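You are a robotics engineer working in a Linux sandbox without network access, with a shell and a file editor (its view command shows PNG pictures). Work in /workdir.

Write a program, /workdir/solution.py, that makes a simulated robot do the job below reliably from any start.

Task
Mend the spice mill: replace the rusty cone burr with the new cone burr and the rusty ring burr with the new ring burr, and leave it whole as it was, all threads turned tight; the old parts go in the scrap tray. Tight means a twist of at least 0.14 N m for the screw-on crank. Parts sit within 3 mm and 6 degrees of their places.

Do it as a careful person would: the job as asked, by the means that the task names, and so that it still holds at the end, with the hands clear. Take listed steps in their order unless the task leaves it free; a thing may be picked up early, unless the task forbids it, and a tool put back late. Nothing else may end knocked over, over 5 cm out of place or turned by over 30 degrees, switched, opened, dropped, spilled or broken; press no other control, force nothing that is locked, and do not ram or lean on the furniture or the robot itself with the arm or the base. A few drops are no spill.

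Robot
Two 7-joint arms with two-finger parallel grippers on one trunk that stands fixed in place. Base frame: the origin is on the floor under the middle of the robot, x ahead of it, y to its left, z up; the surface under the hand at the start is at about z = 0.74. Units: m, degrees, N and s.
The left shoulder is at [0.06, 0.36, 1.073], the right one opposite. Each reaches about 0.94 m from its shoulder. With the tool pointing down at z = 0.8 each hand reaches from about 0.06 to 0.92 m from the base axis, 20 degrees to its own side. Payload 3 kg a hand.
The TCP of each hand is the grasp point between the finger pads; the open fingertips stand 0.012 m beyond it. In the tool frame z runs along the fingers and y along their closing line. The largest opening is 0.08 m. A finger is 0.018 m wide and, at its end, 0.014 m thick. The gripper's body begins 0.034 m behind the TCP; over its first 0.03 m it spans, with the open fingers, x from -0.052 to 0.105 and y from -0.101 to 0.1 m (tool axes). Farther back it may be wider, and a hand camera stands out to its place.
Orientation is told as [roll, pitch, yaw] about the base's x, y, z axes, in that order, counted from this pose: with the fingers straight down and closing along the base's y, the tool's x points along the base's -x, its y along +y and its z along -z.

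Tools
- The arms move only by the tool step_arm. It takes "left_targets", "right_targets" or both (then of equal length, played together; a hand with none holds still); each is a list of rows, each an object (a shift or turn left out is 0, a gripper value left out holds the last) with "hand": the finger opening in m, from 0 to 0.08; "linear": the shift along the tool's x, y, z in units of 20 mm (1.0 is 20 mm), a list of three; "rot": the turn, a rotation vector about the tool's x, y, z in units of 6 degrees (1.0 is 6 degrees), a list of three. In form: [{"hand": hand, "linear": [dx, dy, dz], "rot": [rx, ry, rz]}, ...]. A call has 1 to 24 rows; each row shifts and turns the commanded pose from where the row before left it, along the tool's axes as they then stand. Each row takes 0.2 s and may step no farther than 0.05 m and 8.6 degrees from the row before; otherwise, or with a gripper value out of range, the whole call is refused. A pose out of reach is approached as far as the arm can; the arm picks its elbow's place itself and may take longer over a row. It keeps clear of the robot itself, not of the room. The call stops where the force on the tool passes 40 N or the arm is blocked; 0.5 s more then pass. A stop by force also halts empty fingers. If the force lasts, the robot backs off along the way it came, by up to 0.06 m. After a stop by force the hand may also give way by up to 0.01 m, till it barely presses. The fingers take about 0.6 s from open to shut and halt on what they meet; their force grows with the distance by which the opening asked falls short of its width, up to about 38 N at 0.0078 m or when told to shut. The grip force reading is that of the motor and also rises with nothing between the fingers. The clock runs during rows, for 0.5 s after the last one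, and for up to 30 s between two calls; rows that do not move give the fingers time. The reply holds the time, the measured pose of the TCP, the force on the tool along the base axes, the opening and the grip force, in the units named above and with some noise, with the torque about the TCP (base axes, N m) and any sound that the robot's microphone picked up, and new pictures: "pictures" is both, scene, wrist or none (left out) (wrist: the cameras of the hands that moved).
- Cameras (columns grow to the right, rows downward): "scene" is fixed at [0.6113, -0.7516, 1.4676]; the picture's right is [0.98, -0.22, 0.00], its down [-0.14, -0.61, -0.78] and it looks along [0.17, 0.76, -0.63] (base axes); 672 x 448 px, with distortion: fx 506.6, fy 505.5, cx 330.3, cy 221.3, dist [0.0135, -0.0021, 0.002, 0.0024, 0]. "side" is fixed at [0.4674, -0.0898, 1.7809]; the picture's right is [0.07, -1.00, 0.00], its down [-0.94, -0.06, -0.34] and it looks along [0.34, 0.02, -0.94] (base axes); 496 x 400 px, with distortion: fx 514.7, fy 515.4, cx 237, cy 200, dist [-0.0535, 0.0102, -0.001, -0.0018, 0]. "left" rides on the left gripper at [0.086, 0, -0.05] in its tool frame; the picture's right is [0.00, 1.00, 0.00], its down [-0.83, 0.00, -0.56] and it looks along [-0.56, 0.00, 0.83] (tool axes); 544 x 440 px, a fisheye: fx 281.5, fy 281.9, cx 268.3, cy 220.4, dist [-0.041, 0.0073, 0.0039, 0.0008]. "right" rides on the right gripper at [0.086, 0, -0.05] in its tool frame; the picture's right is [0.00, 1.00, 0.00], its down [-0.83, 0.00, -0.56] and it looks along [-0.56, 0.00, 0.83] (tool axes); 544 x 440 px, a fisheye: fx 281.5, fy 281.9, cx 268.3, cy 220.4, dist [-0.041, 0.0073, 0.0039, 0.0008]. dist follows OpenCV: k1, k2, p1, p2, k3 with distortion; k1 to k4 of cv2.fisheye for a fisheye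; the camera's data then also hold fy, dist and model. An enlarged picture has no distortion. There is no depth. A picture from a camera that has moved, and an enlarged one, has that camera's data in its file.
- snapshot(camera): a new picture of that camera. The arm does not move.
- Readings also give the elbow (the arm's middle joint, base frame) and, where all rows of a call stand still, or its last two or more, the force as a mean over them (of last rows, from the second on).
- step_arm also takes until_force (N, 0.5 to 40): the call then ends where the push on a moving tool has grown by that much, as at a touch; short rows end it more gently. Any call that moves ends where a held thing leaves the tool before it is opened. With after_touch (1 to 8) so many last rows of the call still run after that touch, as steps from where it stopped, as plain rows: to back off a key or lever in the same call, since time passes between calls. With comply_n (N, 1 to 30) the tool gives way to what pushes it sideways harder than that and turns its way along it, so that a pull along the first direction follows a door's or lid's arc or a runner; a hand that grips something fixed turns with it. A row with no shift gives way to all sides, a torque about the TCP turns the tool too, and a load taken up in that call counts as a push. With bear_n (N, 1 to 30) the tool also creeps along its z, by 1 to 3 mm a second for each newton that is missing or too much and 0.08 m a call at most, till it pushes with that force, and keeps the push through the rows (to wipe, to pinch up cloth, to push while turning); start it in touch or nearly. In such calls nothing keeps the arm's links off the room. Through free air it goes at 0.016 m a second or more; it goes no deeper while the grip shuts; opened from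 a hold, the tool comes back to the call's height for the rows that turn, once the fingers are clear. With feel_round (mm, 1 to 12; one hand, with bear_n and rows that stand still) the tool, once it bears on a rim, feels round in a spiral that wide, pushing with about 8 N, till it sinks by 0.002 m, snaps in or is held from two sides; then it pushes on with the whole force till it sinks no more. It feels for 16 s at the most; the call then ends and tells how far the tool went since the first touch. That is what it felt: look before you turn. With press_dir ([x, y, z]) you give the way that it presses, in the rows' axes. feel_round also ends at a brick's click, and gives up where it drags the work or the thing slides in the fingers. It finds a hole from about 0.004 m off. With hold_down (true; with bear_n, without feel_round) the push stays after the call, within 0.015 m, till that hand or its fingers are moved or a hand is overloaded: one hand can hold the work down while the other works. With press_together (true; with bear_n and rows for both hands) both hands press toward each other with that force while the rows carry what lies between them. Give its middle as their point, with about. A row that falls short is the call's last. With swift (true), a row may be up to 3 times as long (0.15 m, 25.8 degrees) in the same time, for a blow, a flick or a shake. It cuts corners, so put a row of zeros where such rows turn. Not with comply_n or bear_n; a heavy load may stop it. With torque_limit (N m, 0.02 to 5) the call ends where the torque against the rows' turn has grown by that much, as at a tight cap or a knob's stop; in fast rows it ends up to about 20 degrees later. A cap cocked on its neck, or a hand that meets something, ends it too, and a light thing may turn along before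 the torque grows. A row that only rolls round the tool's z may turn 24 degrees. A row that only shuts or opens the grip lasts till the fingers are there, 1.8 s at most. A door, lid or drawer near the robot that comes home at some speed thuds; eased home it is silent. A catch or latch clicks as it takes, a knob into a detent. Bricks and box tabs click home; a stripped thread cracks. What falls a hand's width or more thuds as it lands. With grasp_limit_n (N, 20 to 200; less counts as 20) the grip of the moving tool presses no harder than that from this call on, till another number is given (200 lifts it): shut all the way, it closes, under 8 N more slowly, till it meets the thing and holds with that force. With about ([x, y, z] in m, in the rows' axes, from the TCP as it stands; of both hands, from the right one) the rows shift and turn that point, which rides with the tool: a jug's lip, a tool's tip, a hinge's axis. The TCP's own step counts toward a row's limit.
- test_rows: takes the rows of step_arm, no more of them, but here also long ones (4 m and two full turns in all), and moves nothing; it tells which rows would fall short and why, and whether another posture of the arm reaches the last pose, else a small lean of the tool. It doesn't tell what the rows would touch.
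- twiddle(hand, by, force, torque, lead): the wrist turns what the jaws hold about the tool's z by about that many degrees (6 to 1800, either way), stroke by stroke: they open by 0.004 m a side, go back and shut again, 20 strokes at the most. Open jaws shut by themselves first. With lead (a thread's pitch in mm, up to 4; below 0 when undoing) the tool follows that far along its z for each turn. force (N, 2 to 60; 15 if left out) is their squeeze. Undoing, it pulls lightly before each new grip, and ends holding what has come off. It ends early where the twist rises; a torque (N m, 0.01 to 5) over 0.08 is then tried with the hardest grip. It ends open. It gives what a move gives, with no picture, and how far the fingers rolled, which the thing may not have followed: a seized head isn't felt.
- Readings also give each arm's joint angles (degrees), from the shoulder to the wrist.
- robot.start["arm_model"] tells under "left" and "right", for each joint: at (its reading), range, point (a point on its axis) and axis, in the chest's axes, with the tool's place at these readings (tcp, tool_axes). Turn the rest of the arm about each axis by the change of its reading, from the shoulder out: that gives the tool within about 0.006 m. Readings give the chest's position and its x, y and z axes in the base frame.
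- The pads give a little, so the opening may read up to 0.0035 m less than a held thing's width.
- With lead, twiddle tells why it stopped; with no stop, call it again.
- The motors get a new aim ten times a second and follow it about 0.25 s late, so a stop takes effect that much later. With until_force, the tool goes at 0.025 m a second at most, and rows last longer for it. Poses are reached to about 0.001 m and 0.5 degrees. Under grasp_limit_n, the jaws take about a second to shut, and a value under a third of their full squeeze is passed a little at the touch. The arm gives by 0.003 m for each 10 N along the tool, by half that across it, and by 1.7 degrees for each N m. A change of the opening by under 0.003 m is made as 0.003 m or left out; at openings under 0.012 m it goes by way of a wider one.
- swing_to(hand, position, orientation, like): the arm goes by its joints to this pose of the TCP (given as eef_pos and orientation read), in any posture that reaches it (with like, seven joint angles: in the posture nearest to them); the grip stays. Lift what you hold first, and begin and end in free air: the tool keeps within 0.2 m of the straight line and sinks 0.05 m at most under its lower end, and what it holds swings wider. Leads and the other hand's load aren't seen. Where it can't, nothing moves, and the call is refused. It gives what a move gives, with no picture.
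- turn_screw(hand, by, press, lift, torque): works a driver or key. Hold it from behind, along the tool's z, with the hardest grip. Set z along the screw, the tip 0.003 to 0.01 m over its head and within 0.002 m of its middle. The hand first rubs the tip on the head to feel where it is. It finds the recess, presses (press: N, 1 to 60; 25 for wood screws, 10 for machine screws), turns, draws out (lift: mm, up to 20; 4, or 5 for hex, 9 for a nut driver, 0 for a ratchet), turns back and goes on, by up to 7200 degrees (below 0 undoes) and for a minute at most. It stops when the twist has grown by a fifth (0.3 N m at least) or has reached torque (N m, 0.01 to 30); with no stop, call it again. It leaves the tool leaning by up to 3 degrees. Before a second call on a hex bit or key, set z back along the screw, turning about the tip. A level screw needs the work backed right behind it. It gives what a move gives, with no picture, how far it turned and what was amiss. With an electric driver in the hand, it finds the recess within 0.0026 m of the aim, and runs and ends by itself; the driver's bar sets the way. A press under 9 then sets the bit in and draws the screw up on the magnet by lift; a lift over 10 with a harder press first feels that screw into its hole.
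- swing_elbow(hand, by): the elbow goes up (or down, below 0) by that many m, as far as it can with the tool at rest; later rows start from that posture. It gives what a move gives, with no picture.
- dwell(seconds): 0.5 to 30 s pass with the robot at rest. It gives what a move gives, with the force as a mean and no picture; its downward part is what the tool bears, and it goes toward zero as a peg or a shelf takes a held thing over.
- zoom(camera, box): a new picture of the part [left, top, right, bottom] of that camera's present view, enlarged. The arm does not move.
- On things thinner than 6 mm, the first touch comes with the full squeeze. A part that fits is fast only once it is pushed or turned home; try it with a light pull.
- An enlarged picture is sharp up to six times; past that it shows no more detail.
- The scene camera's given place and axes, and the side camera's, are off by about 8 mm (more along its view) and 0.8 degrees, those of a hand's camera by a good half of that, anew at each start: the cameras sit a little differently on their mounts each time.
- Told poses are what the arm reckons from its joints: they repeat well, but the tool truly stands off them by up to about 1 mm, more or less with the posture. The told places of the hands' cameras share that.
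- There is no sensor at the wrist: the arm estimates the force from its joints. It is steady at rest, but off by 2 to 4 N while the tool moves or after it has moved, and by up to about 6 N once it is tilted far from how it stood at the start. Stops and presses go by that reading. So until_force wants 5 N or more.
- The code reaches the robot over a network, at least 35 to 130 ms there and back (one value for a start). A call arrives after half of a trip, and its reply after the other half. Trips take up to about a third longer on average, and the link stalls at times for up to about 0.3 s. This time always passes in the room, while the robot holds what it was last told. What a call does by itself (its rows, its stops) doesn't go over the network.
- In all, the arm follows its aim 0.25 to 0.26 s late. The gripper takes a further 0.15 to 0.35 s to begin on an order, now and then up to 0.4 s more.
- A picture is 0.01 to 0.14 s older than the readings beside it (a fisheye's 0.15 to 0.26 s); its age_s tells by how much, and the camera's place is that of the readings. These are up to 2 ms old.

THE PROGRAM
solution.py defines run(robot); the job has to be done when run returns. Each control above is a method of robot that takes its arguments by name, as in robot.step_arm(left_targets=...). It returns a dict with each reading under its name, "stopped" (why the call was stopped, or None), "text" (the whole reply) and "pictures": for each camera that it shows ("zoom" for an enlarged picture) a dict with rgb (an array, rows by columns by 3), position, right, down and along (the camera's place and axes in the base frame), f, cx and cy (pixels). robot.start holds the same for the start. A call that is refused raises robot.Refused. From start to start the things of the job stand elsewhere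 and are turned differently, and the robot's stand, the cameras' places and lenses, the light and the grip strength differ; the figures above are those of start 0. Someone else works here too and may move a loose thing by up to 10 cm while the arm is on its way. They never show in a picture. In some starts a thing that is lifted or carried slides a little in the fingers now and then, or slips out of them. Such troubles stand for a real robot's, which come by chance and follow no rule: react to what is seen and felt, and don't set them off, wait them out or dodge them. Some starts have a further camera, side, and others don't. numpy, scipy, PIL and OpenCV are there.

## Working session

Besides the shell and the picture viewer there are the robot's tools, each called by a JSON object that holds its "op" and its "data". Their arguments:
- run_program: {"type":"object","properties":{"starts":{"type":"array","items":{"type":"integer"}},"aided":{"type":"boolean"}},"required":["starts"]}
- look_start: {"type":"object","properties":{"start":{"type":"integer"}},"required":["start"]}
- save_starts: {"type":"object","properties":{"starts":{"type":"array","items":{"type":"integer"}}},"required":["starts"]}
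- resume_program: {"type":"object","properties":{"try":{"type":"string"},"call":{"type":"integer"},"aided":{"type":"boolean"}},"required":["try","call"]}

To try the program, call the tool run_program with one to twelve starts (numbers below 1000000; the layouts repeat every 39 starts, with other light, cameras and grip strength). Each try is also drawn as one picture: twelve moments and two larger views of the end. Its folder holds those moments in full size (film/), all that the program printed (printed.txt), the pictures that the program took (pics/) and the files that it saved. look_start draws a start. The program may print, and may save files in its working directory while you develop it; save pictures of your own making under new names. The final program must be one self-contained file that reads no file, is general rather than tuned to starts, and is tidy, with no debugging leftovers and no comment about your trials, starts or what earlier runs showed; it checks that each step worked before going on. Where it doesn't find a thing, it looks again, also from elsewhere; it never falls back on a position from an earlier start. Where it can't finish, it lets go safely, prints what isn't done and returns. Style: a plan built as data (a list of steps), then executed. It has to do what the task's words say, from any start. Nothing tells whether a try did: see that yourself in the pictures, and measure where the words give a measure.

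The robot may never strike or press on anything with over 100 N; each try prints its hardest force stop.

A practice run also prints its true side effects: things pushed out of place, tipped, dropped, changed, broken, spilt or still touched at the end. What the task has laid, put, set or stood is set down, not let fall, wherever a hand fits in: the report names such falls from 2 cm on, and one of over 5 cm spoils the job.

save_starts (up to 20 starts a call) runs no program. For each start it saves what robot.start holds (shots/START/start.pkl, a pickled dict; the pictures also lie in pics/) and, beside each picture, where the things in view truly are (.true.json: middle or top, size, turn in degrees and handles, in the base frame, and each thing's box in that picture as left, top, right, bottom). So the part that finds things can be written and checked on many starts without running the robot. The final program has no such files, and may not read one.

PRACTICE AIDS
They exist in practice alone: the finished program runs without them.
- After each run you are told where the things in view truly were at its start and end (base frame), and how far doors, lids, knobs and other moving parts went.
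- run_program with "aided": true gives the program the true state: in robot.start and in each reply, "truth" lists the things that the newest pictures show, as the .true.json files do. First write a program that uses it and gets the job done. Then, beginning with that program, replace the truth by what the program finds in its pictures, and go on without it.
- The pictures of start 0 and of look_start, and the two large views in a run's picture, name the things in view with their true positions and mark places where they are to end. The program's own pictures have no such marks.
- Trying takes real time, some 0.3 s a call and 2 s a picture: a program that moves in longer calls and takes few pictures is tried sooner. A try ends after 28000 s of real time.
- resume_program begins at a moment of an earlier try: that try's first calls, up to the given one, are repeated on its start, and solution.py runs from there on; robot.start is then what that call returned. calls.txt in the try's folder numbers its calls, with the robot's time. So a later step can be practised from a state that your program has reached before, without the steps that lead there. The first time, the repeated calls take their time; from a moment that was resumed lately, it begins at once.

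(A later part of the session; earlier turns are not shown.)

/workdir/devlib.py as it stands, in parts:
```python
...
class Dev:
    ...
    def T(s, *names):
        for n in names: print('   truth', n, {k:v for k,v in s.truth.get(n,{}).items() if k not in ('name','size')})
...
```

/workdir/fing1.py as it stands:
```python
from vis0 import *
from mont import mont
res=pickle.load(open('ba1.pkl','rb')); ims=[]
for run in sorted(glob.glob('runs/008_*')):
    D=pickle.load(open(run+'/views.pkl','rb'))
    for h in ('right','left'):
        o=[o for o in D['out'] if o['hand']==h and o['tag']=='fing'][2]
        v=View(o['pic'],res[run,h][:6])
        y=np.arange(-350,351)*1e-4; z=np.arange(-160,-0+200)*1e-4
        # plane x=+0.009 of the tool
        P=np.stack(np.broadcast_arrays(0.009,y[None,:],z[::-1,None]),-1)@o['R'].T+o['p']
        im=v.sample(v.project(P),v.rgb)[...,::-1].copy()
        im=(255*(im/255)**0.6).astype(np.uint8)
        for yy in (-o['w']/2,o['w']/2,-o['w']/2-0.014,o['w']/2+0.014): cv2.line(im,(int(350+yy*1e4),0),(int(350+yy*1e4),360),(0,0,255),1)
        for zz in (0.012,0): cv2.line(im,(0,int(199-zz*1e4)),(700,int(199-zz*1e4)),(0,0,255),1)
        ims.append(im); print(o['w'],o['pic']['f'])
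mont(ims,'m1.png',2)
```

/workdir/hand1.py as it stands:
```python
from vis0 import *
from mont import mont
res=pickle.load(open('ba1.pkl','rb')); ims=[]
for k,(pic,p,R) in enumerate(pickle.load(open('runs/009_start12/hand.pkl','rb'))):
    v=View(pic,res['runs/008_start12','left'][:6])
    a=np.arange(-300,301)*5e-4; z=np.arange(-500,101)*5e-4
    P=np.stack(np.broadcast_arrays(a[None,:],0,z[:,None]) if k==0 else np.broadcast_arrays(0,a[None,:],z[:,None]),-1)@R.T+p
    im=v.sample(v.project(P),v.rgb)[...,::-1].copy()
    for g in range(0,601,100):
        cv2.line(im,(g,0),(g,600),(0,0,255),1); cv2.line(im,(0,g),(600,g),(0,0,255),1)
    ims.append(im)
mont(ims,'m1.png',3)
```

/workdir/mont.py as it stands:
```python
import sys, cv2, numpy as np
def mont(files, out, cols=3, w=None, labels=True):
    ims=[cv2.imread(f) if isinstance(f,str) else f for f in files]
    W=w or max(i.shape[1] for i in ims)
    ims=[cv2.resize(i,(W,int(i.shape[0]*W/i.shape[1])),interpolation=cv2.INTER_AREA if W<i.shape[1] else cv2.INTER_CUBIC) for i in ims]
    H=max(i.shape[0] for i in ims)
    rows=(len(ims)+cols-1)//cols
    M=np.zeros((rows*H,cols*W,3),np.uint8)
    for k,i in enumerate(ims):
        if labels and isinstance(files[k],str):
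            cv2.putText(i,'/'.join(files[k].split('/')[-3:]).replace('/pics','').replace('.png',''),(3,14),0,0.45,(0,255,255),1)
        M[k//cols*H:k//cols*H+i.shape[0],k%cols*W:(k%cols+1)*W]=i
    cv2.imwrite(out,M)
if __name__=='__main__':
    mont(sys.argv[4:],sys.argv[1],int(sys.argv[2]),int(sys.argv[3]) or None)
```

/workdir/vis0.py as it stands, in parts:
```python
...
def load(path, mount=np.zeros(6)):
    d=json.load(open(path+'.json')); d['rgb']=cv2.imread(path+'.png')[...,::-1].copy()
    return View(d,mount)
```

{"op": "resume_program", "data": {"try": "runs/011_start8", "call": 296, "aided": true}}

```text
start 8: the program ran to its end; ended at 457 s after 82 calls; force stops 1, the hardest at 61 N; side effects: cm crank is still touched; picture: runs/012_start8/film.png
truly, at the start (base frame, m): spice mill middle [0.62, -0.058, 0.824], turned -103.0 degrees; new cone burr middle [0.745, -0.002, 0.761], turned -82.0 degrees; new ring burr middle [0.587, -0.221, 0.752], turned -161.0 degrees; hopper middle [0.623, -0.059, 0.865], turned -103.0 degrees; screw-on crank middle [0.653, -0.066, 0.915], turned -103.0 degrees; rusty cone burr middle [0.623, -0.059, 0.849], turned -103.0 degrees; rusty ring burr middle [0.623, -0.059, 0.84], turned -103.0 degrees; scrap top [0.675, 0.22, 0.744], turned -90.0 degrees
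truly, at the end (base frame, m): spice mill middle [0.62, -0.058, 0.824], turned -103.0 degrees; new cone burr middle [0.745, -0.002, 0.761], turned -82.0 degrees; new ring burr middle [0.587, -0.221, 0.752], turned -161.0 degrees; hopper middle [0.622, -0.059, 0.865], turned -103.0 degrees; screw-on crank middle [0.595, -0.071, 0.915], turned 113.0 degrees; rusty cone burr middle [0.623, -0.058, 0.849], turned -102.0 degrees; rusty ring burr middle [0.522, -0.201, 0.752], turned -100.0 degrees; scrap top [0.675, 0.22, 0.744], turned -90.0 degrees; scrap tray middle [0.675, 0.22, 0.752], turned -90.0 degrees; leaflet middle [0.956, -0.13, 0.873], turned -81.0 degrees
p [ 0.6235 -0.0581  0.9145] o [0.0, 0.0, 53.9] F [-0.4, -0.2, -1.4] T [-0.12, -0.03, 0.21] w 0.0276 gf 38.1 q [15.9, 26.6, 13.4, 106.5, -8.0, 47.7, -20.6]
     ['time: 448.7']
   truth screw-on crank {'centre': [0.595, -0.071, 0.915], 'yaw': 113.0, 'tilt': 0, 'foot_top_z': [0.896, 0.934]}
   truth spice mill {'centre': [0.62, -0.058, 0.824], 'yaw': -103.0, 'tilt': 0, 'foot_top_z': [0.74, 0.908]}
tighten t 450.4 right p [ 0.6235 -0.0581  0.9145] o [0.0, 0.0, 50.8] F [-1.2, 0.1, -0.9] T [-0.17, -0.28, 0.11] w 0.0276 gf 37.9 q [16.4, 26.6, 12.9, 106.5, -7.7, 47.7, -17.7]
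     ['time: 450.4']
   truth screw-on crank {'centre': [0.595, -0.071, 0.915], 'yaw': 113.0, 'tilt': 0, 'foot_top_z': [0.896, 0.934]}
   truth spice mill {'centre': [0.62, -0.058, 0.824], 'yaw': -103.0, 'tilt': 0, 'foot_top_z': [0.74, 0.908]}
tighten t 452.1 right p [ 0.6236 -0.0581  0.9145] o [0.0, 0.0, 47.5] F [-1.8, 1.2, -0.4] T [-0.16, -0.22, 0.05] w 0.0273 gf 38.5 q [16.9, 26.6, 12.3, 106.5, -7.4, 47.6, -14.6]
     ['time: 452.1']
   truth screw-on crank {'centre': [0.595, -0.071, 0.915], 'yaw': 113.0, 'tilt': 0, 'foot_top_z': [0.896, 0.934]}
   truth spice mill {'centre': [0.62, -0.058, 0.824], 'yaw': -103.0, 'tilt': 0, 'foot_top_z': [0.74, 0.908]}
tighten t 453.7 right p [ 0.6236 -0.0581  0.9144] o [0.0, 0.0, 44.6] F [-2.4, 0.8, -0.5] T [-0.17, -0.21, -0.09] w 0.0273 gf 38.2 q [17.3, 26.5, 11.8, 106.5, -7.1, 47.6, -11.9]
     ['time: 453.7']
   truth screw-on crank {'centre': [0.595, -0.071, 0.915], 'yaw': 113.0, 'tilt': 0, 'foot_top_z': [0.896, 0.934]}
   truth spice mill {'centre': [0.62, -0.058, 0.824], 'yaw': -103.0, 'tilt': 0, 'foot_top_z': [0.74, 0.908]}
tighten t 455.3 right p [ 0.6236 -0.0582  0.9144] o [0.0, 0.0, 41.5] F [-1.1, 1.2, -1.4] T [-0.19, -0.07, -0.07] w 0.0269 gf 38.0 q [17.7, 26.5, 11.3, 106.5, -6.8, 47.6, -9.0]
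     ['time: 455.3']
   truth screw-on crank {'centre': [0.595, -0.071, 0.915], 'yaw': 113.0, 'tilt': 0, 'foot_top_z': [0.896, 0.934]}
   truth spice mill {'centre': [0.62, -0.058, 0.824], 'yaw': -103.0, 'tilt': 0, 'foot_top_z': [0.74, 0.908]}
tighten t 456.9 right p [ 0.6237 -0.0581  0.9144] o [0.0, -0.1, 38.8] F [-1.9, 1.9, -0.8] T [-0.33, -0.25, 0.24] w 0.0269 gf 37.5 q [18.1, 26.4, 10.9, 106.5, -6.5, 47.6, -6.5]
     ['time: 456.9']
   truth screw-on crank {'centre': [0.595, -0.071, 0.915], 'yaw': 113.0, 'tilt': 0, 'foot_top_z': [0.896, 0.934]}
   truth spice mill {'centre': [0.62, -0.058, 0.824], 'yaw': -103.0, 'tilt': 0, 'foot_top_z': [0.74, 0.908]}
```

```bash
cd /workdir && grep -v corr runs/012_start8/printed.txt | cut -c1-330 | sed 's/ q \[.*//; s/the commanded pose now.*//; s/, .tilt.*foot_top_z/ /; s/truth screw-on crank//' | grep -v "^ *\['time: [0-9.]*'\]$" | grep -v "spice mill.*-103.0"; tail -1 runs/012_start8/calls.txt
```

```text
turn t 349.1 right p [ 0.6232 -0.0597  0.9244] o [0.0, -0.2, -70.2] F [0.3, -0.2, 3.6] T [-0.12, -0.15, -0.08] w 0.0269 gf 37.9
    {'centre': [0.626, -0.089, 0.922], 'yaw': -175.0 ': [0.903, 0.941]}
regrip t 358.5 right p [ 0.6229 -0.0588  0.9237] o [0.1, -0.2, -139.8] F [-3.5, -0.4, 1.4] T [0.0, -0.24, -0.07] w 0.0273 gf 38.0
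turn t 363.1 right p [ 0.6232 -0.0592  0.9227] o [0.0, -0.2, -70.5] F [-1.6, -0.5, 3.3] T [0.06, -0.16, -0.02] w 0.0273 gf 38.0
    {'centre': [0.652, -0.067, 0.921], 'yaw': -106.0 ': [0.902, 0.94]}
regrip t 371.9 right p [ 0.623  -0.059   0.9204] o [0.0, 0.2, -140.0] F [-1.9, 0.1, 0.0] T [-0.08, -0.17, -0.12] w 0.0276 gf 37.5
turn t 377.0 right p [ 0.6231 -0.0589  0.9195] o [0.0, -0.1, -70.3] F [-2.2, 2.0, 2.0] T [-0.26, -0.27, -0.05] w 0.0276 gf 37.8
    {'centre': [0.641, -0.034, 0.92], 'yaw': -36.0 ': [0.901, 0.939]}
regrip t 386.0 right p [ 0.6225 -0.0591  0.9196] o [-0.1, 0.0, -140.1] F [-3.0, 1.2, 0.1] T [0.0, -0.2, -0.06] w 0.0276 gf 38.2
turn t 389.9 right p [ 0.6234 -0.0594  0.9185] o [0.0, 0.3, -70.2] F [-4.3, 1.9, 4.5] T [-0.27, -0.39, 0.05] w 0.0276 gf 37.5
    {'centre': [0.601, -0.039, 0.919], 'yaw': 48.0 ': [0.9, 0.938]}
regrip t 398.3 right p [ 0.6226 -0.0592  0.9179] o [0.2, -0.3, -139.8] F [1.0, -1.4, -0.3] T [-0.1, -0.11, 0.07] w 0.0269 gf 38.2
turn t 401.4 right p [ 0.6233 -0.0592  0.9168] o [-0.1, -0.2, -70.3] F [0.3, 1.1, 1.5] T [-0.24, -0.34, -0.05] w 0.0269 gf 37.4
    {'centre': [0.598, -0.076, 0.918], 'yaw': 124.0 ': [0.899, 0.937]}
regrip t 409.6 right p [ 0.6228 -0.0591  0.9175] o [0.2, 0.2, -140.1] F [-2.8, -0.3, -0.4] T [-0.03, -0.29, -0.01] w 0.0273 gf 37.5
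turn t 412.8 right p [ 0.6235 -0.0593  0.9165] o [-0.1, -0.1, -70.0] F [1.8, 2.3, 0.5] T [-0.32, 0.09, 0.11] w 0.0273 gf 38.2
    {'centre': [0.63, -0.088, 0.917], 'yaw': -166.0 ': [0.898, 0.936]}
regrip t 421.2 right p [ 0.6229 -0.0589  0.9172] o [0.1, 0.0, -139.8] F [-2.4, -0.6, 0.1] T [-0.11, -0.3, -0.13] w 0.0276 gf 38.7
turn t 425.2 right p [ 0.6231 -0.0589  0.9159] o [0.0, -0.2, -70.4] F [0.1, 0.8, 0.9] T [-0.16, -0.21, -0.05] w 0.0276 gf 37.4
    {'centre': [0.653, -0.062, 0.916], 'yaw': -97.0 ': [0.897, 0.935]}
regrip t 434.3 right p [ 0.6228 -0.0592  0.9153] o [0.1, 0.1, -140.1] F [-2.2, 0.9, 1.0] T [-0.15, -0.14, -0.12] w 0.0269 gf 37.8
## 57 step_arm stopped stopped in row 7 (right hand): the torque grew by the amount asked; the commanded pose is now the measured one
     ['time: 437.4', 'stopped in row 7 (right hand): the torque grew by the amount asked; the commanded pose is now the measured one']
turn t 437.4 right p [ 0.6232 -0.0582  0.9145] o [0.0, 0.0, 74.1] F [-3.4, 1.4, -0.8] T [-0.16, -0.39, -0.21] w 0.0269 gf 38.0
    {'centre': [0.596, -0.073, 0.916], 'yaw': 119.0 ': [0.897, 0.935]}
tighten t 439.1 right p [ 0.6232 -0.0582  0.9145] o [0.0, 0.0, 71.9] F [-2.6, -0.1, -0.7] T [-0.11, -0.42, 0.19] w 0.0269 gf 37.8
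    {'centre': [0.596, -0.072, 0.916], 'yaw': 117.0 ': [0.896, 0.935]}
tighten t 440.7 right p [ 0.6233 -0.0582  0.9145] o [0.0, 0.0, 68.8] F [-1.9, 0.0, -0.7] T [-0.16, -0.2, 0.15] w 0.0269 gf 38.1
    {'centre': [0.595, -0.071, 0.915], 'yaw': 114.0 ': [0.896, 0.934]}
tighten t 442.3 right p [ 0.6233 -0.0581  0.9145] o [0.0, 0.0, 66.5] F [-1.4, 1.4, -0.6] T [-0.25, -0.19, 0.4] w 0.0269 gf 37.9
    {'centre': [0.595, -0.071, 0.915], 'yaw': 113.0 ': [0.896, 0.934]}
tighten t 443.9 right p [ 0.6234 -0.0581  0.9145] o [0.0, 0.0, 63.3] F [-2.6, -0.1, 0.7] T [-0.07, -0.29, 0.42] w 0.0269 gf 38.0
    {'centre': [0.595, -0.071, 0.915], 'yaw': 113.0 ': [0.896, 0.934]}
tighten t 445.5 right p [ 0.6234 -0.058   0.9145] o [0.0, 0.0, 59.9] F [-3.9, 0.5, 0.8] T [-0.07, -0.52, 0.3] w 0.0273 gf 37.8
    {'centre': [0.595, -0.071, 0.915], 'yaw': 113.0 ': [0.896, 0.934]}
tighten t 447.1 right p [ 0.6234 -0.0581  0.9145] o [0.0, 0.0, 56.9] F [-2.1, -2.0, 2.4] T [0.13, -0.33, 0.25] w 0.0276 gf 38.0
    {'centre': [0.595, -0.071, 0.915], 'yaw': 113.0 ': [0.896, 0.934]}
tighten t 448.7 right p [ 0.6235 -0.0581  0.9145] o [0.0, 0.0, 53.9] F [-0.4, -0.2, -1.4] T [-0.12, -0.03, 0.21] w 0.0276 gf 38.1
    {'centre': [0.595, -0.071, 0.915], 'yaw': 113.0 ': [0.896, 0.934]}
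tighten t 450.4 right p [ 0.6235 -0.0581  0.9145] o [0.0, 0.0, 50.8] F [-1.2, 0.1, -0.9] T [-0.17, -0.28, 0.11] w 0.0276 gf 37.9
    {'centre': [0.595, -0.071, 0.915], 'yaw': 113.0 ': [0.896, 0.934]}
tighten t 452.1 right p [ 0.6236 -0.0581  0.9145] o [0.0, 0.0, 47.5] F [-1.8, 1.2, -0.4] T [-0.16, -0.22, 0.05] w 0.0273 gf 38.5
    {'centre': [0.595, -0.071, 0.915], 'yaw': 113.0 ': [0.896, 0.934]}
tighten t 453.7 right p [ 0.6236 -0.0581  0.9144] o [0.0, 0.0, 44.6] F [-2.4, 0.8, -0.5] T [-0.17, -0.21, -0.09] w 0.0273 gf 38.2
    {'centre': [0.595, -0.071, 0.915], 'yaw': 113.0 ': [0.896, 0.934]}
tighten t 455.3 right p [ 0.6236 -0.0582  0.9144] o [0.0, 0.0, 41.5] F [-1.1, 1.2, -1.4] T [-0.19, -0.07, -0.07] w 0.0269 gf 38.0
    {'centre': [0.595, -0.071, 0.915], 'yaw': 113.0 ': [0.896, 0.934]}
tighten t 456.9 right p [ 0.6237 -0.0581  0.9144] o [0.0, -0.1, 38.8] F [-1.9, 1.9, -0.8] T [-0.33, -0.25, 0.24] w 0.0269 gf 37.5
    {'centre': [0.595, -0.071, 0.915], 'yaw': 113.0 ': [0.896, 0.934]}
378 456.9 s snapshot
```

```bash
cd /workdir && df -h . | tail -1 && mkdir -p src old && mv e[0-9]*.py fing1.py hand1.py dim1.py m8.npy old/ 2>/dev/null; cat > src/a_head.py <<'EOF'
"""Mend the spice mill: take it apart, swap both burrs, and build it up again.

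Everything is found with the hand cameras, which are first calibrated on the hopper's rim.
A hand pose is [x, y, z, yaw, tilt] of the middle of the pads; a positive tilt raises the camera.
Lengths are in metres and angles in degrees.
"""
import cv2
import numpy as np
from scipy.optimize import least_squares
from scipy.spatial.transform import Rotation

PLAN = [
    ("survey",),
    ("move", "crank", "table"),
    ("move", "hopper", "table"),
    ("move", "rusty ring", "tray"),
    ("move", "rusty cone", "tray"),
    ("move", "new cone", "mill"),
    ("move", "new ring", "mill"),
    ("move", "hopper", "mill"),
    ("move", "crank", "mill"),
]

TABLE = 0.74
TRAVEL = TABLE + 0.26       # height at which a hand and its load clear everything
PLATE = TABLE + 0.088       # top plate of the mill
SHAFT = TABLE + 0.168       # tip of the shaft
TRAY_FLOOR = TABLE + 0.004
PITCH, THREAD = 0.00125, 6 * 360
STROKE = 270                # a whole number of the flutes in the crank's hub
LEAN = 45                   # tilt that keeps the palm off the shaft while a burr is held
TOUCH = 7                   # force that counts as a touch, in N
PAD = 0.003                 # from the TCP to the middle of the pads
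UP = np.array([0.0, 0.0, 1.0])


class Trouble(Exception):
    """A step did not work as planned."""


def wrap(angle, period=360):
    return (angle + period / 2) % period - period / 2


def rotation(yaw, tilt=0.0):
    """Rotation matrices for a tilt about y followed by a turn about z."""
    angles = np.stack(np.broadcast_arrays(yaw, tilt), -1)
    matrices = Rotation.from_euler("ZY", angles.reshape(-1, 2), degrees=True).as_matrix()
    return matrices.reshape(angles.shape[:-1] + (3, 3))


def tool_axes(pose):
    return rotation(pose[..., 3], pose[..., 4]) * [-1, 1, -1]


def at_height(pose, z):
    pose = np.array(pose, float)
    pose[..., 2] = z
    return pose


def grid(*axes):
    return np.stack(np.meshgrid(*axes, indexing="ij"), -1).reshape(-1, len(axes))


def between(start, end, step=0.04, turn=8.0):
    """Evenly spaced poses that lead from start (left out) to end."""
    change = end - start
    count = max(np.linalg.norm(change[..., :3], axis=-1).max() / step,
                np.linalg.norm(change[..., 3:], axis=-1).max() / turn, 1)
    return list(np.linspace(start, end, int(np.ceil(count)) + 1)[1:])
EOF
cat > src/b_arm.py <<'EOF'


class Arm:
    """Readings, kinematics and motions of one arm."""

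    def __init__(self, robot, hand):
        self.robot, self.hand = robot, hand
        self.side = 1 if hand == "left" else -1
        self.model = {key: np.array(value) for key, value in robot.start["arm_model"][hand].items()}
        self.chest = np.array(robot.start["chest position"])
        self.home = np.array([0.42, 0.36 * self.side, TRAVEL + 0.1, 0, 0])
        self.mount = np.zeros(6)
        self.pose = np.zeros(5)
        self.read(robot.start)

    def read(self, reply):
        value = lambda name: np.array(reply[f"{self.hand}_{name}"], float)
        turned = Rotation.from_euler("xyz", value("orientation"), degrees=True)
        yaw, tilt, _ = turned.as_euler("ZYX", degrees=True)
        self.axes = turned.as_matrix() * [-1, 1, -1]
        self.pose = np.array([*value("eef_pos") + PAD * self.axes[:, 2],
                              self.pose[3] + wrap(yaw - self.pose[3]), tilt])
        self.joints = value("joint angles")
        self.width = float(value("gripper_width"))
        self.twist = value("torque")[2]

    def chain(self, joints):
        """Pad position, tool axes, and each joint's point and axis, for many postures at once."""
        model = self.model
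        turn, shift = np.tile(np.eye(3), (len(joints), 1, 1)), self.chest
        points, axes = [], []
        for angle, point, axis in zip(np.radians(joints - model["at"]).T, model["point"], model["axis"]):
            points.append(shift + turn @ point)
            axes.append(turn @ axis)
            turn = turn @ Rotation.from_rotvec(np.outer(angle, axis)).as_matrix()
            shift = points[-1] - turn @ point
        tool = turn @ model["tool_axes"].T
        return shift + turn @ model["tcp"] + PAD * tool[..., 2], tool, np.stack(points, 1), np.stack(axes, 1)

    def follow(self, joints, poses):
        """Postures for poses near those of the given ones: angles, joint points, degrees to spare."""
        low, high = self.model["range"].T.copy()
        low[3] = 30     # the elbow is stretched here
        wanted = tool_axes(poses)
        damping = np.diag([1e-4, 1e-4, 2e-3, 1e-4, 1e-4, 1e-4, 1e-4])
        for _ in range(3):
            place, tool, points, axes = self.chain(joints)
            turn = Rotation.from_matrix(wanted @ tool.swapaxes(1, 2)).as_rotvec()
            error = np.hstack([poses[:, :3] - place, 0.3 * turn])
            slopes = np.concatenate([np.cross(axes, place[:, None] - points), 0.3 * axes], 2)
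            pull = slopes @ error[..., None]
            pull[:, 2, 0] -= 2e-4 * np.radians(joints[:, 2])
            change = np.linalg.solve(slopes @ slopes.swapaxes(1, 2) + damping, pull)[..., 0]
            joints = np.clip(joints + np.degrees(change).clip(-15, 15), low, high)
        spare = np.minimum(joints - low, high - joints).min(1)
        return joints, points, np.where(np.linalg.norm(error, axis=1) < 0.004, spare, -1.0)

    def rows(self, poses):
        """The rows that lead from the present pose through the given ones."""
        rows, place, axes = [], self.pose[:3] - PAD * self.axes[:, 2], self.axes
        for pose in poses:
            next_axes = tool_axes(pose)
            next_place = pose[:3] - PAD * next_axes[:, 2]
            turn = Rotation.from_matrix(axes.T @ next_axes).as_rotvec(degrees=True)
            rows.append({"linear": (axes.T @ (next_place - place) / 0.02).tolist(), "rot": (turn / 6).tolist()})
            place, axes = next_place, next_axes
        return rows

    def play(self, rows, yaw=None, **options):
        """Play rows that end at the given yaw; gives the reason for a stop, or None."""
        before = self.pose[3], self.joints[6]
        reply = self.robot.step_arm(**{f"{self.hand}_targets": rows}, **options)
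        self.read(reply)
        if yaw is None or reply["stopped"]:
            yaw = before[0] + self.side * (self.joints[6] - before[1])
        self.pose[3] = yaw + wrap(self.pose[3] - yaw)
        return reply["stopped"]

    def through(self, *ends):
        """Move through free air along straight lines, and come to rest."""
        poses = [self.pose]
        for end in ends:
            poses += between(poses[-1], end, turn=7.5)
        poses = poses[1:] + poses[-1:] * 2
        rows = self.rows(poses)
        for first in range(0, len(rows), 24):
            stop = self.play(rows[first:first + 24], poses[first:first + 24][-1][3])
            if stop:
                raise Trouble(f"the {self.hand} arm was stopped: {stop}")

    def settle(self, pose):
        """Move to a pose nearby and correct what is left over."""
        for _ in range(3):
            self.through(pose)
            if np.linalg.norm(self.pose[:3] - pose[:3]) < 0.0005:
                return
        if np.linalg.norm(self.pose[:3] - pose[:3]) > 0.003:
            raise Trouble(f"the {self.hand} hand does not reach its place")

    def travel(self, pose):
        """Rise, then cross the table to a pose that is high enough."""
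        self.through(at_height(self.pose, max(self.pose[2], TRAVEL)), pose)

    def probe(self, z, step=0.005):
        """Move straight up or down to a height; tells whether a touch ended it early."""
        while abs(z - self.pose[2]) > 0.0015:
            poses = between(self.pose, at_height(self.pose, z), step)
            if self.play(self.rows(poses[:24]), until_force=TOUCH):
                self.rest()
                return True
            if len(poses) <= 24:
                break
        return False

    def feel(self):
        """Bear down and feel round for the hole that the held part belongs in."""
        self.play([{}] * 3, bear_n=8, feel_round=5, press_dir=(self.axes.T @ -UP).tolist())

    def rest(self):
        self.play([{}] * 2)

    def grip(self, width):
        self.play([{"hand": width}, {}, {}])

    def roll(self, angle, lead=0.0, per_row=24, **options):
        """Turn the upright hand, anticlockwise from above, rising by lead with each turn."""
        count = int(np.ceil(abs(angle) / per_row))
        row = {"rot": [0, 0, -angle / count / 6], "linear": [0, 0, -lead * angle / 360 / count / 0.02]}
        return self.play([row] * count, self.pose[3] + angle, **options)

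    def roll_room(self):
        """How far the upright hand can still turn clockwise and anticlockwise."""
        return np.abs(np.sort(self.side * (self.model["range"][6] - self.joints[6])))
EOF
python3 - <<'EOF'
import pickle, numpy as np, glob
exec(open('/workdir/src/a_head.py').read()+open('/workdir/src/b_arm.py').read())
np.set_printoptions(precision=1,suppress=True,linewidth=200)
class Rb: pass
for s in (1,13):
    rb=Rb(); rb.start=pickle.load(open(f'/workdir/shots/{s}/start.pkl','rb'))
    D=pickle.load(open(f'/workdir/runs/008_start{s}/views.pkl','rb'))
    for h in ('right','left'):
        a=Arm(rb,h); q=a.joints[None]; cur=a.pose.copy()
        print(h,a.roll_room(),rb.start.get(h+" joints allow a turn about the tool's z of"))
        for o in D['out']:
            if o['tag']!='rim' or o['hand']!=h: continue
            y,t,_=Rotation.from_matrix(o['R']*[-1,1,-1]).as_euler('ZYX',degrees=True)
            e=np.array([*o['p']+PAD*o['R'][:,2],cur[3]+wrap(y-cur[3]),t])
            for p in between(cur,e): q,pts,sp=a.follow(q,p[None])
            cur=e; print(e[3:],q[0],np.array(o['q']),sp)
EOF
```

```text
/dev/vda        252G  1.7G   80G   3% /
right [116.4 211.6] None
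[-0.1  0. ] [ 33.9   1.1   0.7 112.8  -0.   66.1  34.6] [ 15.5   1.2  19.2 112.8  -0.5  66.1  35. ] [61.2]
[-0.1  0. ] [ 31.7  15.6   0.1 113.5  -0.1  50.9  32. ] [ 15.5  16.3  17.2 113.4  -6.2  51.2  36.1] [60.5]
[80.2  0.1] [ 31.7  15.6   0.3 113.4  -0.2  51.  -48.2] [  6.6  17.4  26.8 113.3 -10.1  51.5 -41.5] [60.6]
[159.9  -0.1] [  31.6   15.7    0.3  113.4    0.    51.  -128.1] [  -3.5   19.4   37.6  113.2  -14.5   51.9 -118.4] [60.6]
[140.3  44.8] [ 42.   15.   -0.3 117.6 -57.   56.1 -61.3] [ 18.4  16.6  25.2 117.  -62.9  61.  -58.6] [56.4]
[309.9  -0.2] [  26.3   15.6    6.   113.8   -2.7   50.3 -209. ] [ 23.6  15.8   8.7 113.7  -3.3  50.6  84.2] [-1.]
left [220. 108.] None
[-0.1  0. ] [ 40.3  10.1   0.7 101.2  -0.1  68.7  41. ] [ 19.3  10.9  23.5 101.1  -4.7  68.9  44. ] [71.2]
[0.4 0. ] [ 38.   23.4   0.2 101.8  -0.1  54.8  38.6] [ 20.2  24.8  20.3 101.6 -10.2  55.4  44.9] [71.8]
[-80.1   0.1] [ 37.9  23.3   0.3 101.7  -0.2  55.1 -41.8] [ 10.   26.9  32.1 101.3 -16.9  56.5 -31.4] [71.7]
[-160.     0.1] [  37.8   23.3    0.4  101.9   -0.3   54.8 -121.7] [  -0.4   31.    44.7  100.9  -25.2   58.4 -106.4] [71.9]
[-140.2   44.8] [ 48.6  24.5  -0.5 103.5 -52.1  62.8 -62.4] [ 24.7  27.2  27.6 102.5 -62.9  70.5 -58. ] [70.5]
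[-309.8   -0.1] [  32.2   23.4    6.9  102.    -3.7   54.5 -209. ] [ 28.7  24.   10.8 101.2  -5.4  55.7  91.8] [-1.]
right [106.1 221.9] None
[0. 0.] [ 31.9  -0.6   2.  114.8   0.   65.8  33.9] [ 15.6  -0.6  18.2 114.8   0.2  65.8  33.8] [59.2]
[0. 0.] [ 30.7  14.3   0.5 115.5  -0.2  50.2  31.3] [ 15.4  14.8  16.5 115.5  -5.4  50.4  34.8] [58.5]
[80.1  0.1] [ 30.9  14.4   0.2 115.4  -0.2  50.3 -48.8] [  6.9  15.8  25.4 115.3  -8.7  50.8 -43.1] [58.6]
[159.7   0.2] [  30.9   14.2    0.3  115.5   -0.3   50.2 -128.4] [  -2.5   17.2   35.4  115.4  -12.9   51.  -119.9] [58.5]
[140.1  44.9] [ 41.3  13.8  -0.3 119.5 -57.7  55.4 -60.8] [ 18.2  15.1  24.5 119.  -63.   59.9 -58.4] [54.5]
[310.3  -0.1] [  25.8   14.2    5.8  115.8   -2.4   49.8 -209. ] [ 22.8  14.4   8.7 115.4  -2.9  50.5  82.9] [-1.]
left [224.4 103.6] None
[-0.1  0. ] [ 41.1  10.9   1.  100.2  -0.2  68.9  42. ] [ 20.4  11.8  23.6 100.1  -5.   69.1  45.3] [70.2]
[0. 0.] [ 38.9  24.    0.2 100.8  -0.1  55.2  39.2] [ 21.1  25.3  20.4 100.7 -10.4  55.8  45.6] [70.8]
[-80.    0.1] [ 38.8  23.9   0.3 100.8  -0.2  55.3 -40.8] [ 11.   27.6  32.2 100.5 -17.3  56.9 -30.2] [70.8]
[-159.8    0.1] [  38.8   24.1    0.4  100.6   -0.3   55.2 -120.5] [   0.9   31.9   44.7   99.7  -25.8   59.1 -105. ] [70.6]
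[-139.8   44.9] [ 49.8  25.5  -0.5 101.7 -51.3  64.3 -62.2] [ 26.2  28.3  27.6 100.7 -62.5  72.1 -57.7] [71.7]
[-310.2    0.2] [  33.    24.1    7.   100.8   -3.5   55.  -209. ] [ 28.8  24.6  11.6 100.4  -5.6  55.8  92.5] [-1.]
```

```bash
cd /workdir && python3 -c "
import pickle
st=pickle.load(open('shots/3/start.pkl','rb'))
print({k:v for k,v in st['pictures']['left'].items() if k!='rgb'}); print([k for k in st])
"; cat runs/010_start8/pics/214_zoom.json; cat > src/c_view.py <<'EOF'


class View:
    """One picture of a hand camera, with its geometry."""

    def __init__(self, arm, picture):
        self.arm, self.rgb = arm, np.asarray(picture["rgb"])
        self.told_place = np.array(picture["position"], float)
        told = np.column_stack([picture["right"], picture["down"], picture["along"]])
        self.told_axes = Rotation.from_matrix(told).as_matrix()
        self.focal = np.array([picture["f"], picture.get("fy", picture["f"])])
        self.centre = np.array([picture["cx"], picture["cy"]])
        self.fisheye = picture["dist"] if picture.get("model") == "fisheye" else None
        self.size = np.array(self.rgb.shape[1::-1])
        self.shade = np.sqrt(self.rgb.astype(np.float32) / 255 + 0.02)

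    def frame(self):
        """Place and axes of the camera, corrected for how it sits on its mount."""
        shift, turn = self.arm.mount[:3], self.arm.mount[3:]
        return self.told_place + self.told_axes @ shift, self.told_axes @ Rotation.from_rotvec(turn).as_matrix()

    def project(self, points):
        place, axes = self.frame()
        local = (points - place) @ axes
        if self.fisheye is None:
            return local[..., :2] / np.maximum(local[..., 2:], 1e-3) * self.focal + self.centre
        across = np.hypot(local[..., :1], local[..., 1:2]) + 1e-9
        angle = np.arctan2(across, local[..., 2:])
        angle = angle * np.polyval([*self.fisheye[::-1], 1], angle ** 2)
        return local[..., :2] / across * angle * self.focal + self.centre

    def sample(self, image, pixels):
        """Values of an image at pixels (an array of at least three dimensions); zero outside."""
        flat = pixels.reshape(-1, *pixels.shape[-2:]).astype(np.float32)
        values = cv2.remap(image, flat, None, cv2.INTER_LINEAR)
        return values.reshape(pixels.shape[:-1] + image.shape[2:])
EOF
cat > t_map.py <<'EOF'
import pickle, numpy as np, glob, sys
exec(''.join(open(f'/workdir/src/{n}.py').read() for n in ('a_head','b_arm','c_view')))
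from mont import mont
class Rb: pass
xs=np.arange(0.2,1.2,0.004); ys=np.arange(-0.8,0.7,0.004)
P=np.stack(np.broadcast_arrays(xs[:,None],ys[None,:],TABLE),-1)
ims=[]
for s in (0,3,4,7,10,11,14,15,16,17,18,19):
    rb=Rb(); rb.start=pickle.load(open(f'/workdir/shots/{s}/start.pkl','rb'))
    tab=0; pale=0; out=0
    for h in ('left','right'):
        v=View(Arm(rb,h),rb.start['pictures'][h]); uv=v.project(P)
        im=cv2.GaussianBlur(v.rgb.astype(np.float32),(0,0),1)
        top=v.sample(im,uv); 
        L=np.log(top+4); mid=(P[...,0]>0.4)&(P[...,0]<0.75)&(abs(P[...,1])<0.45)
        ref=np.median(L[mid],0); D=L-ref; lum=D.mean(-1); ch=D-lum[...,None]
        t=(np.linalg.norm(ch,axis=-1)<0.1)&(lum>-0.9)
        p=~t&(D.min(-1)>-0.5)
        tab=tab|t; pale=pale|p; out=out+top/2
        if h=='left': print(s,np.exp(ref).round())
    o=out[...,::-1].astype(np.uint8).copy(); o[tab]=(o[tab]*0.5+[0,100,0]).astype(np.uint8); o[pale&~tab]=(255,0,255)
    ims.append(o[::-1,::-1].copy())
mont(ims,'m1.png',4)
EOF
python3 t_map.py
```

```text
{'position': array([0.4411, 0.1427, 1.2554]), 'right': array([ 1.2e-03,  1.0e+00, -1.0e-04]), 'down': array([ 0.8276, -0.001 ,  0.5613]), 'along': array([ 5.613e-01, -8.000e-04, -8.276e-01]), 'f': 281.5, 'cx': 268.3, 'cy': 220.4, 'fy': 281.9, 'dist': array([-0.041 ,  0.0073,  0.0039,  0.0008]), 'model': 'fisheye', 'age_s': 0.215}
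['stopped', 'text', 'time', 'left_eef_pos', 'left_orientation', 'left_contact_force', 'left_torque', 'left_gripper_width', 'left_gripper_force', 'left_joint angles', 'left_elbow', 'right_eef_pos', 'right_orientation', 'right_contact_force', 'right_torque', 'right_gripper_width', 'right_gripper_force', 'right_joint angles', 'right_elbow', 'chest position', 'chest axes', 'pictures', 'arm_model']
{"position": [0.6469, -0.0642, 1.0468], "right": [-0.227, -0.9739, 0.0039], "down": [-0.9574, 0.2224, -0.184], "along": [0.1783, -0.0455, -0.9829], "f": 1238.2, "cx": 275.9, "cy": -156.8, "age_s": 0.166}0 [149. 172. 136.]
3 [155. 177. 138.]
4 [127. 153. 122.]
7 [139. 166. 128.]
10 [137. 162. 132.]
11 [114. 135. 104.]
14 [145. 167. 136.]
15 [122. 145. 115.]
16 [136. 153. 114.]
17 [106. 125. 102.]
18 [110. 130. 101.]
19 [133. 163. 127.]
```

View /workdir/m1.png

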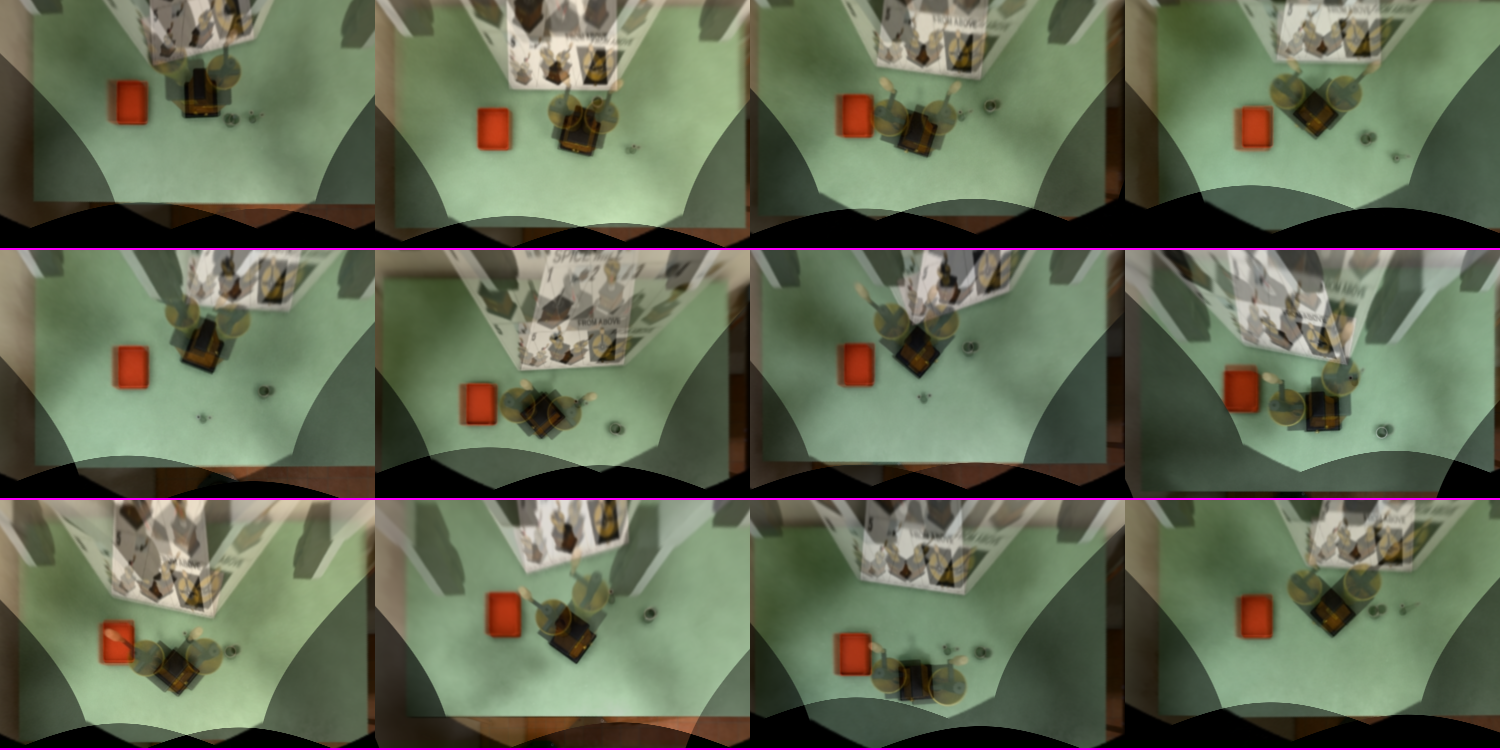

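```bash
cd /workdir && sed -i 's/tab=0; pale=0; out=0/tab=False; pale=False; out=0/' t_map.py && python3 t_map.py >/dev/null
```

```text
(no output)
```

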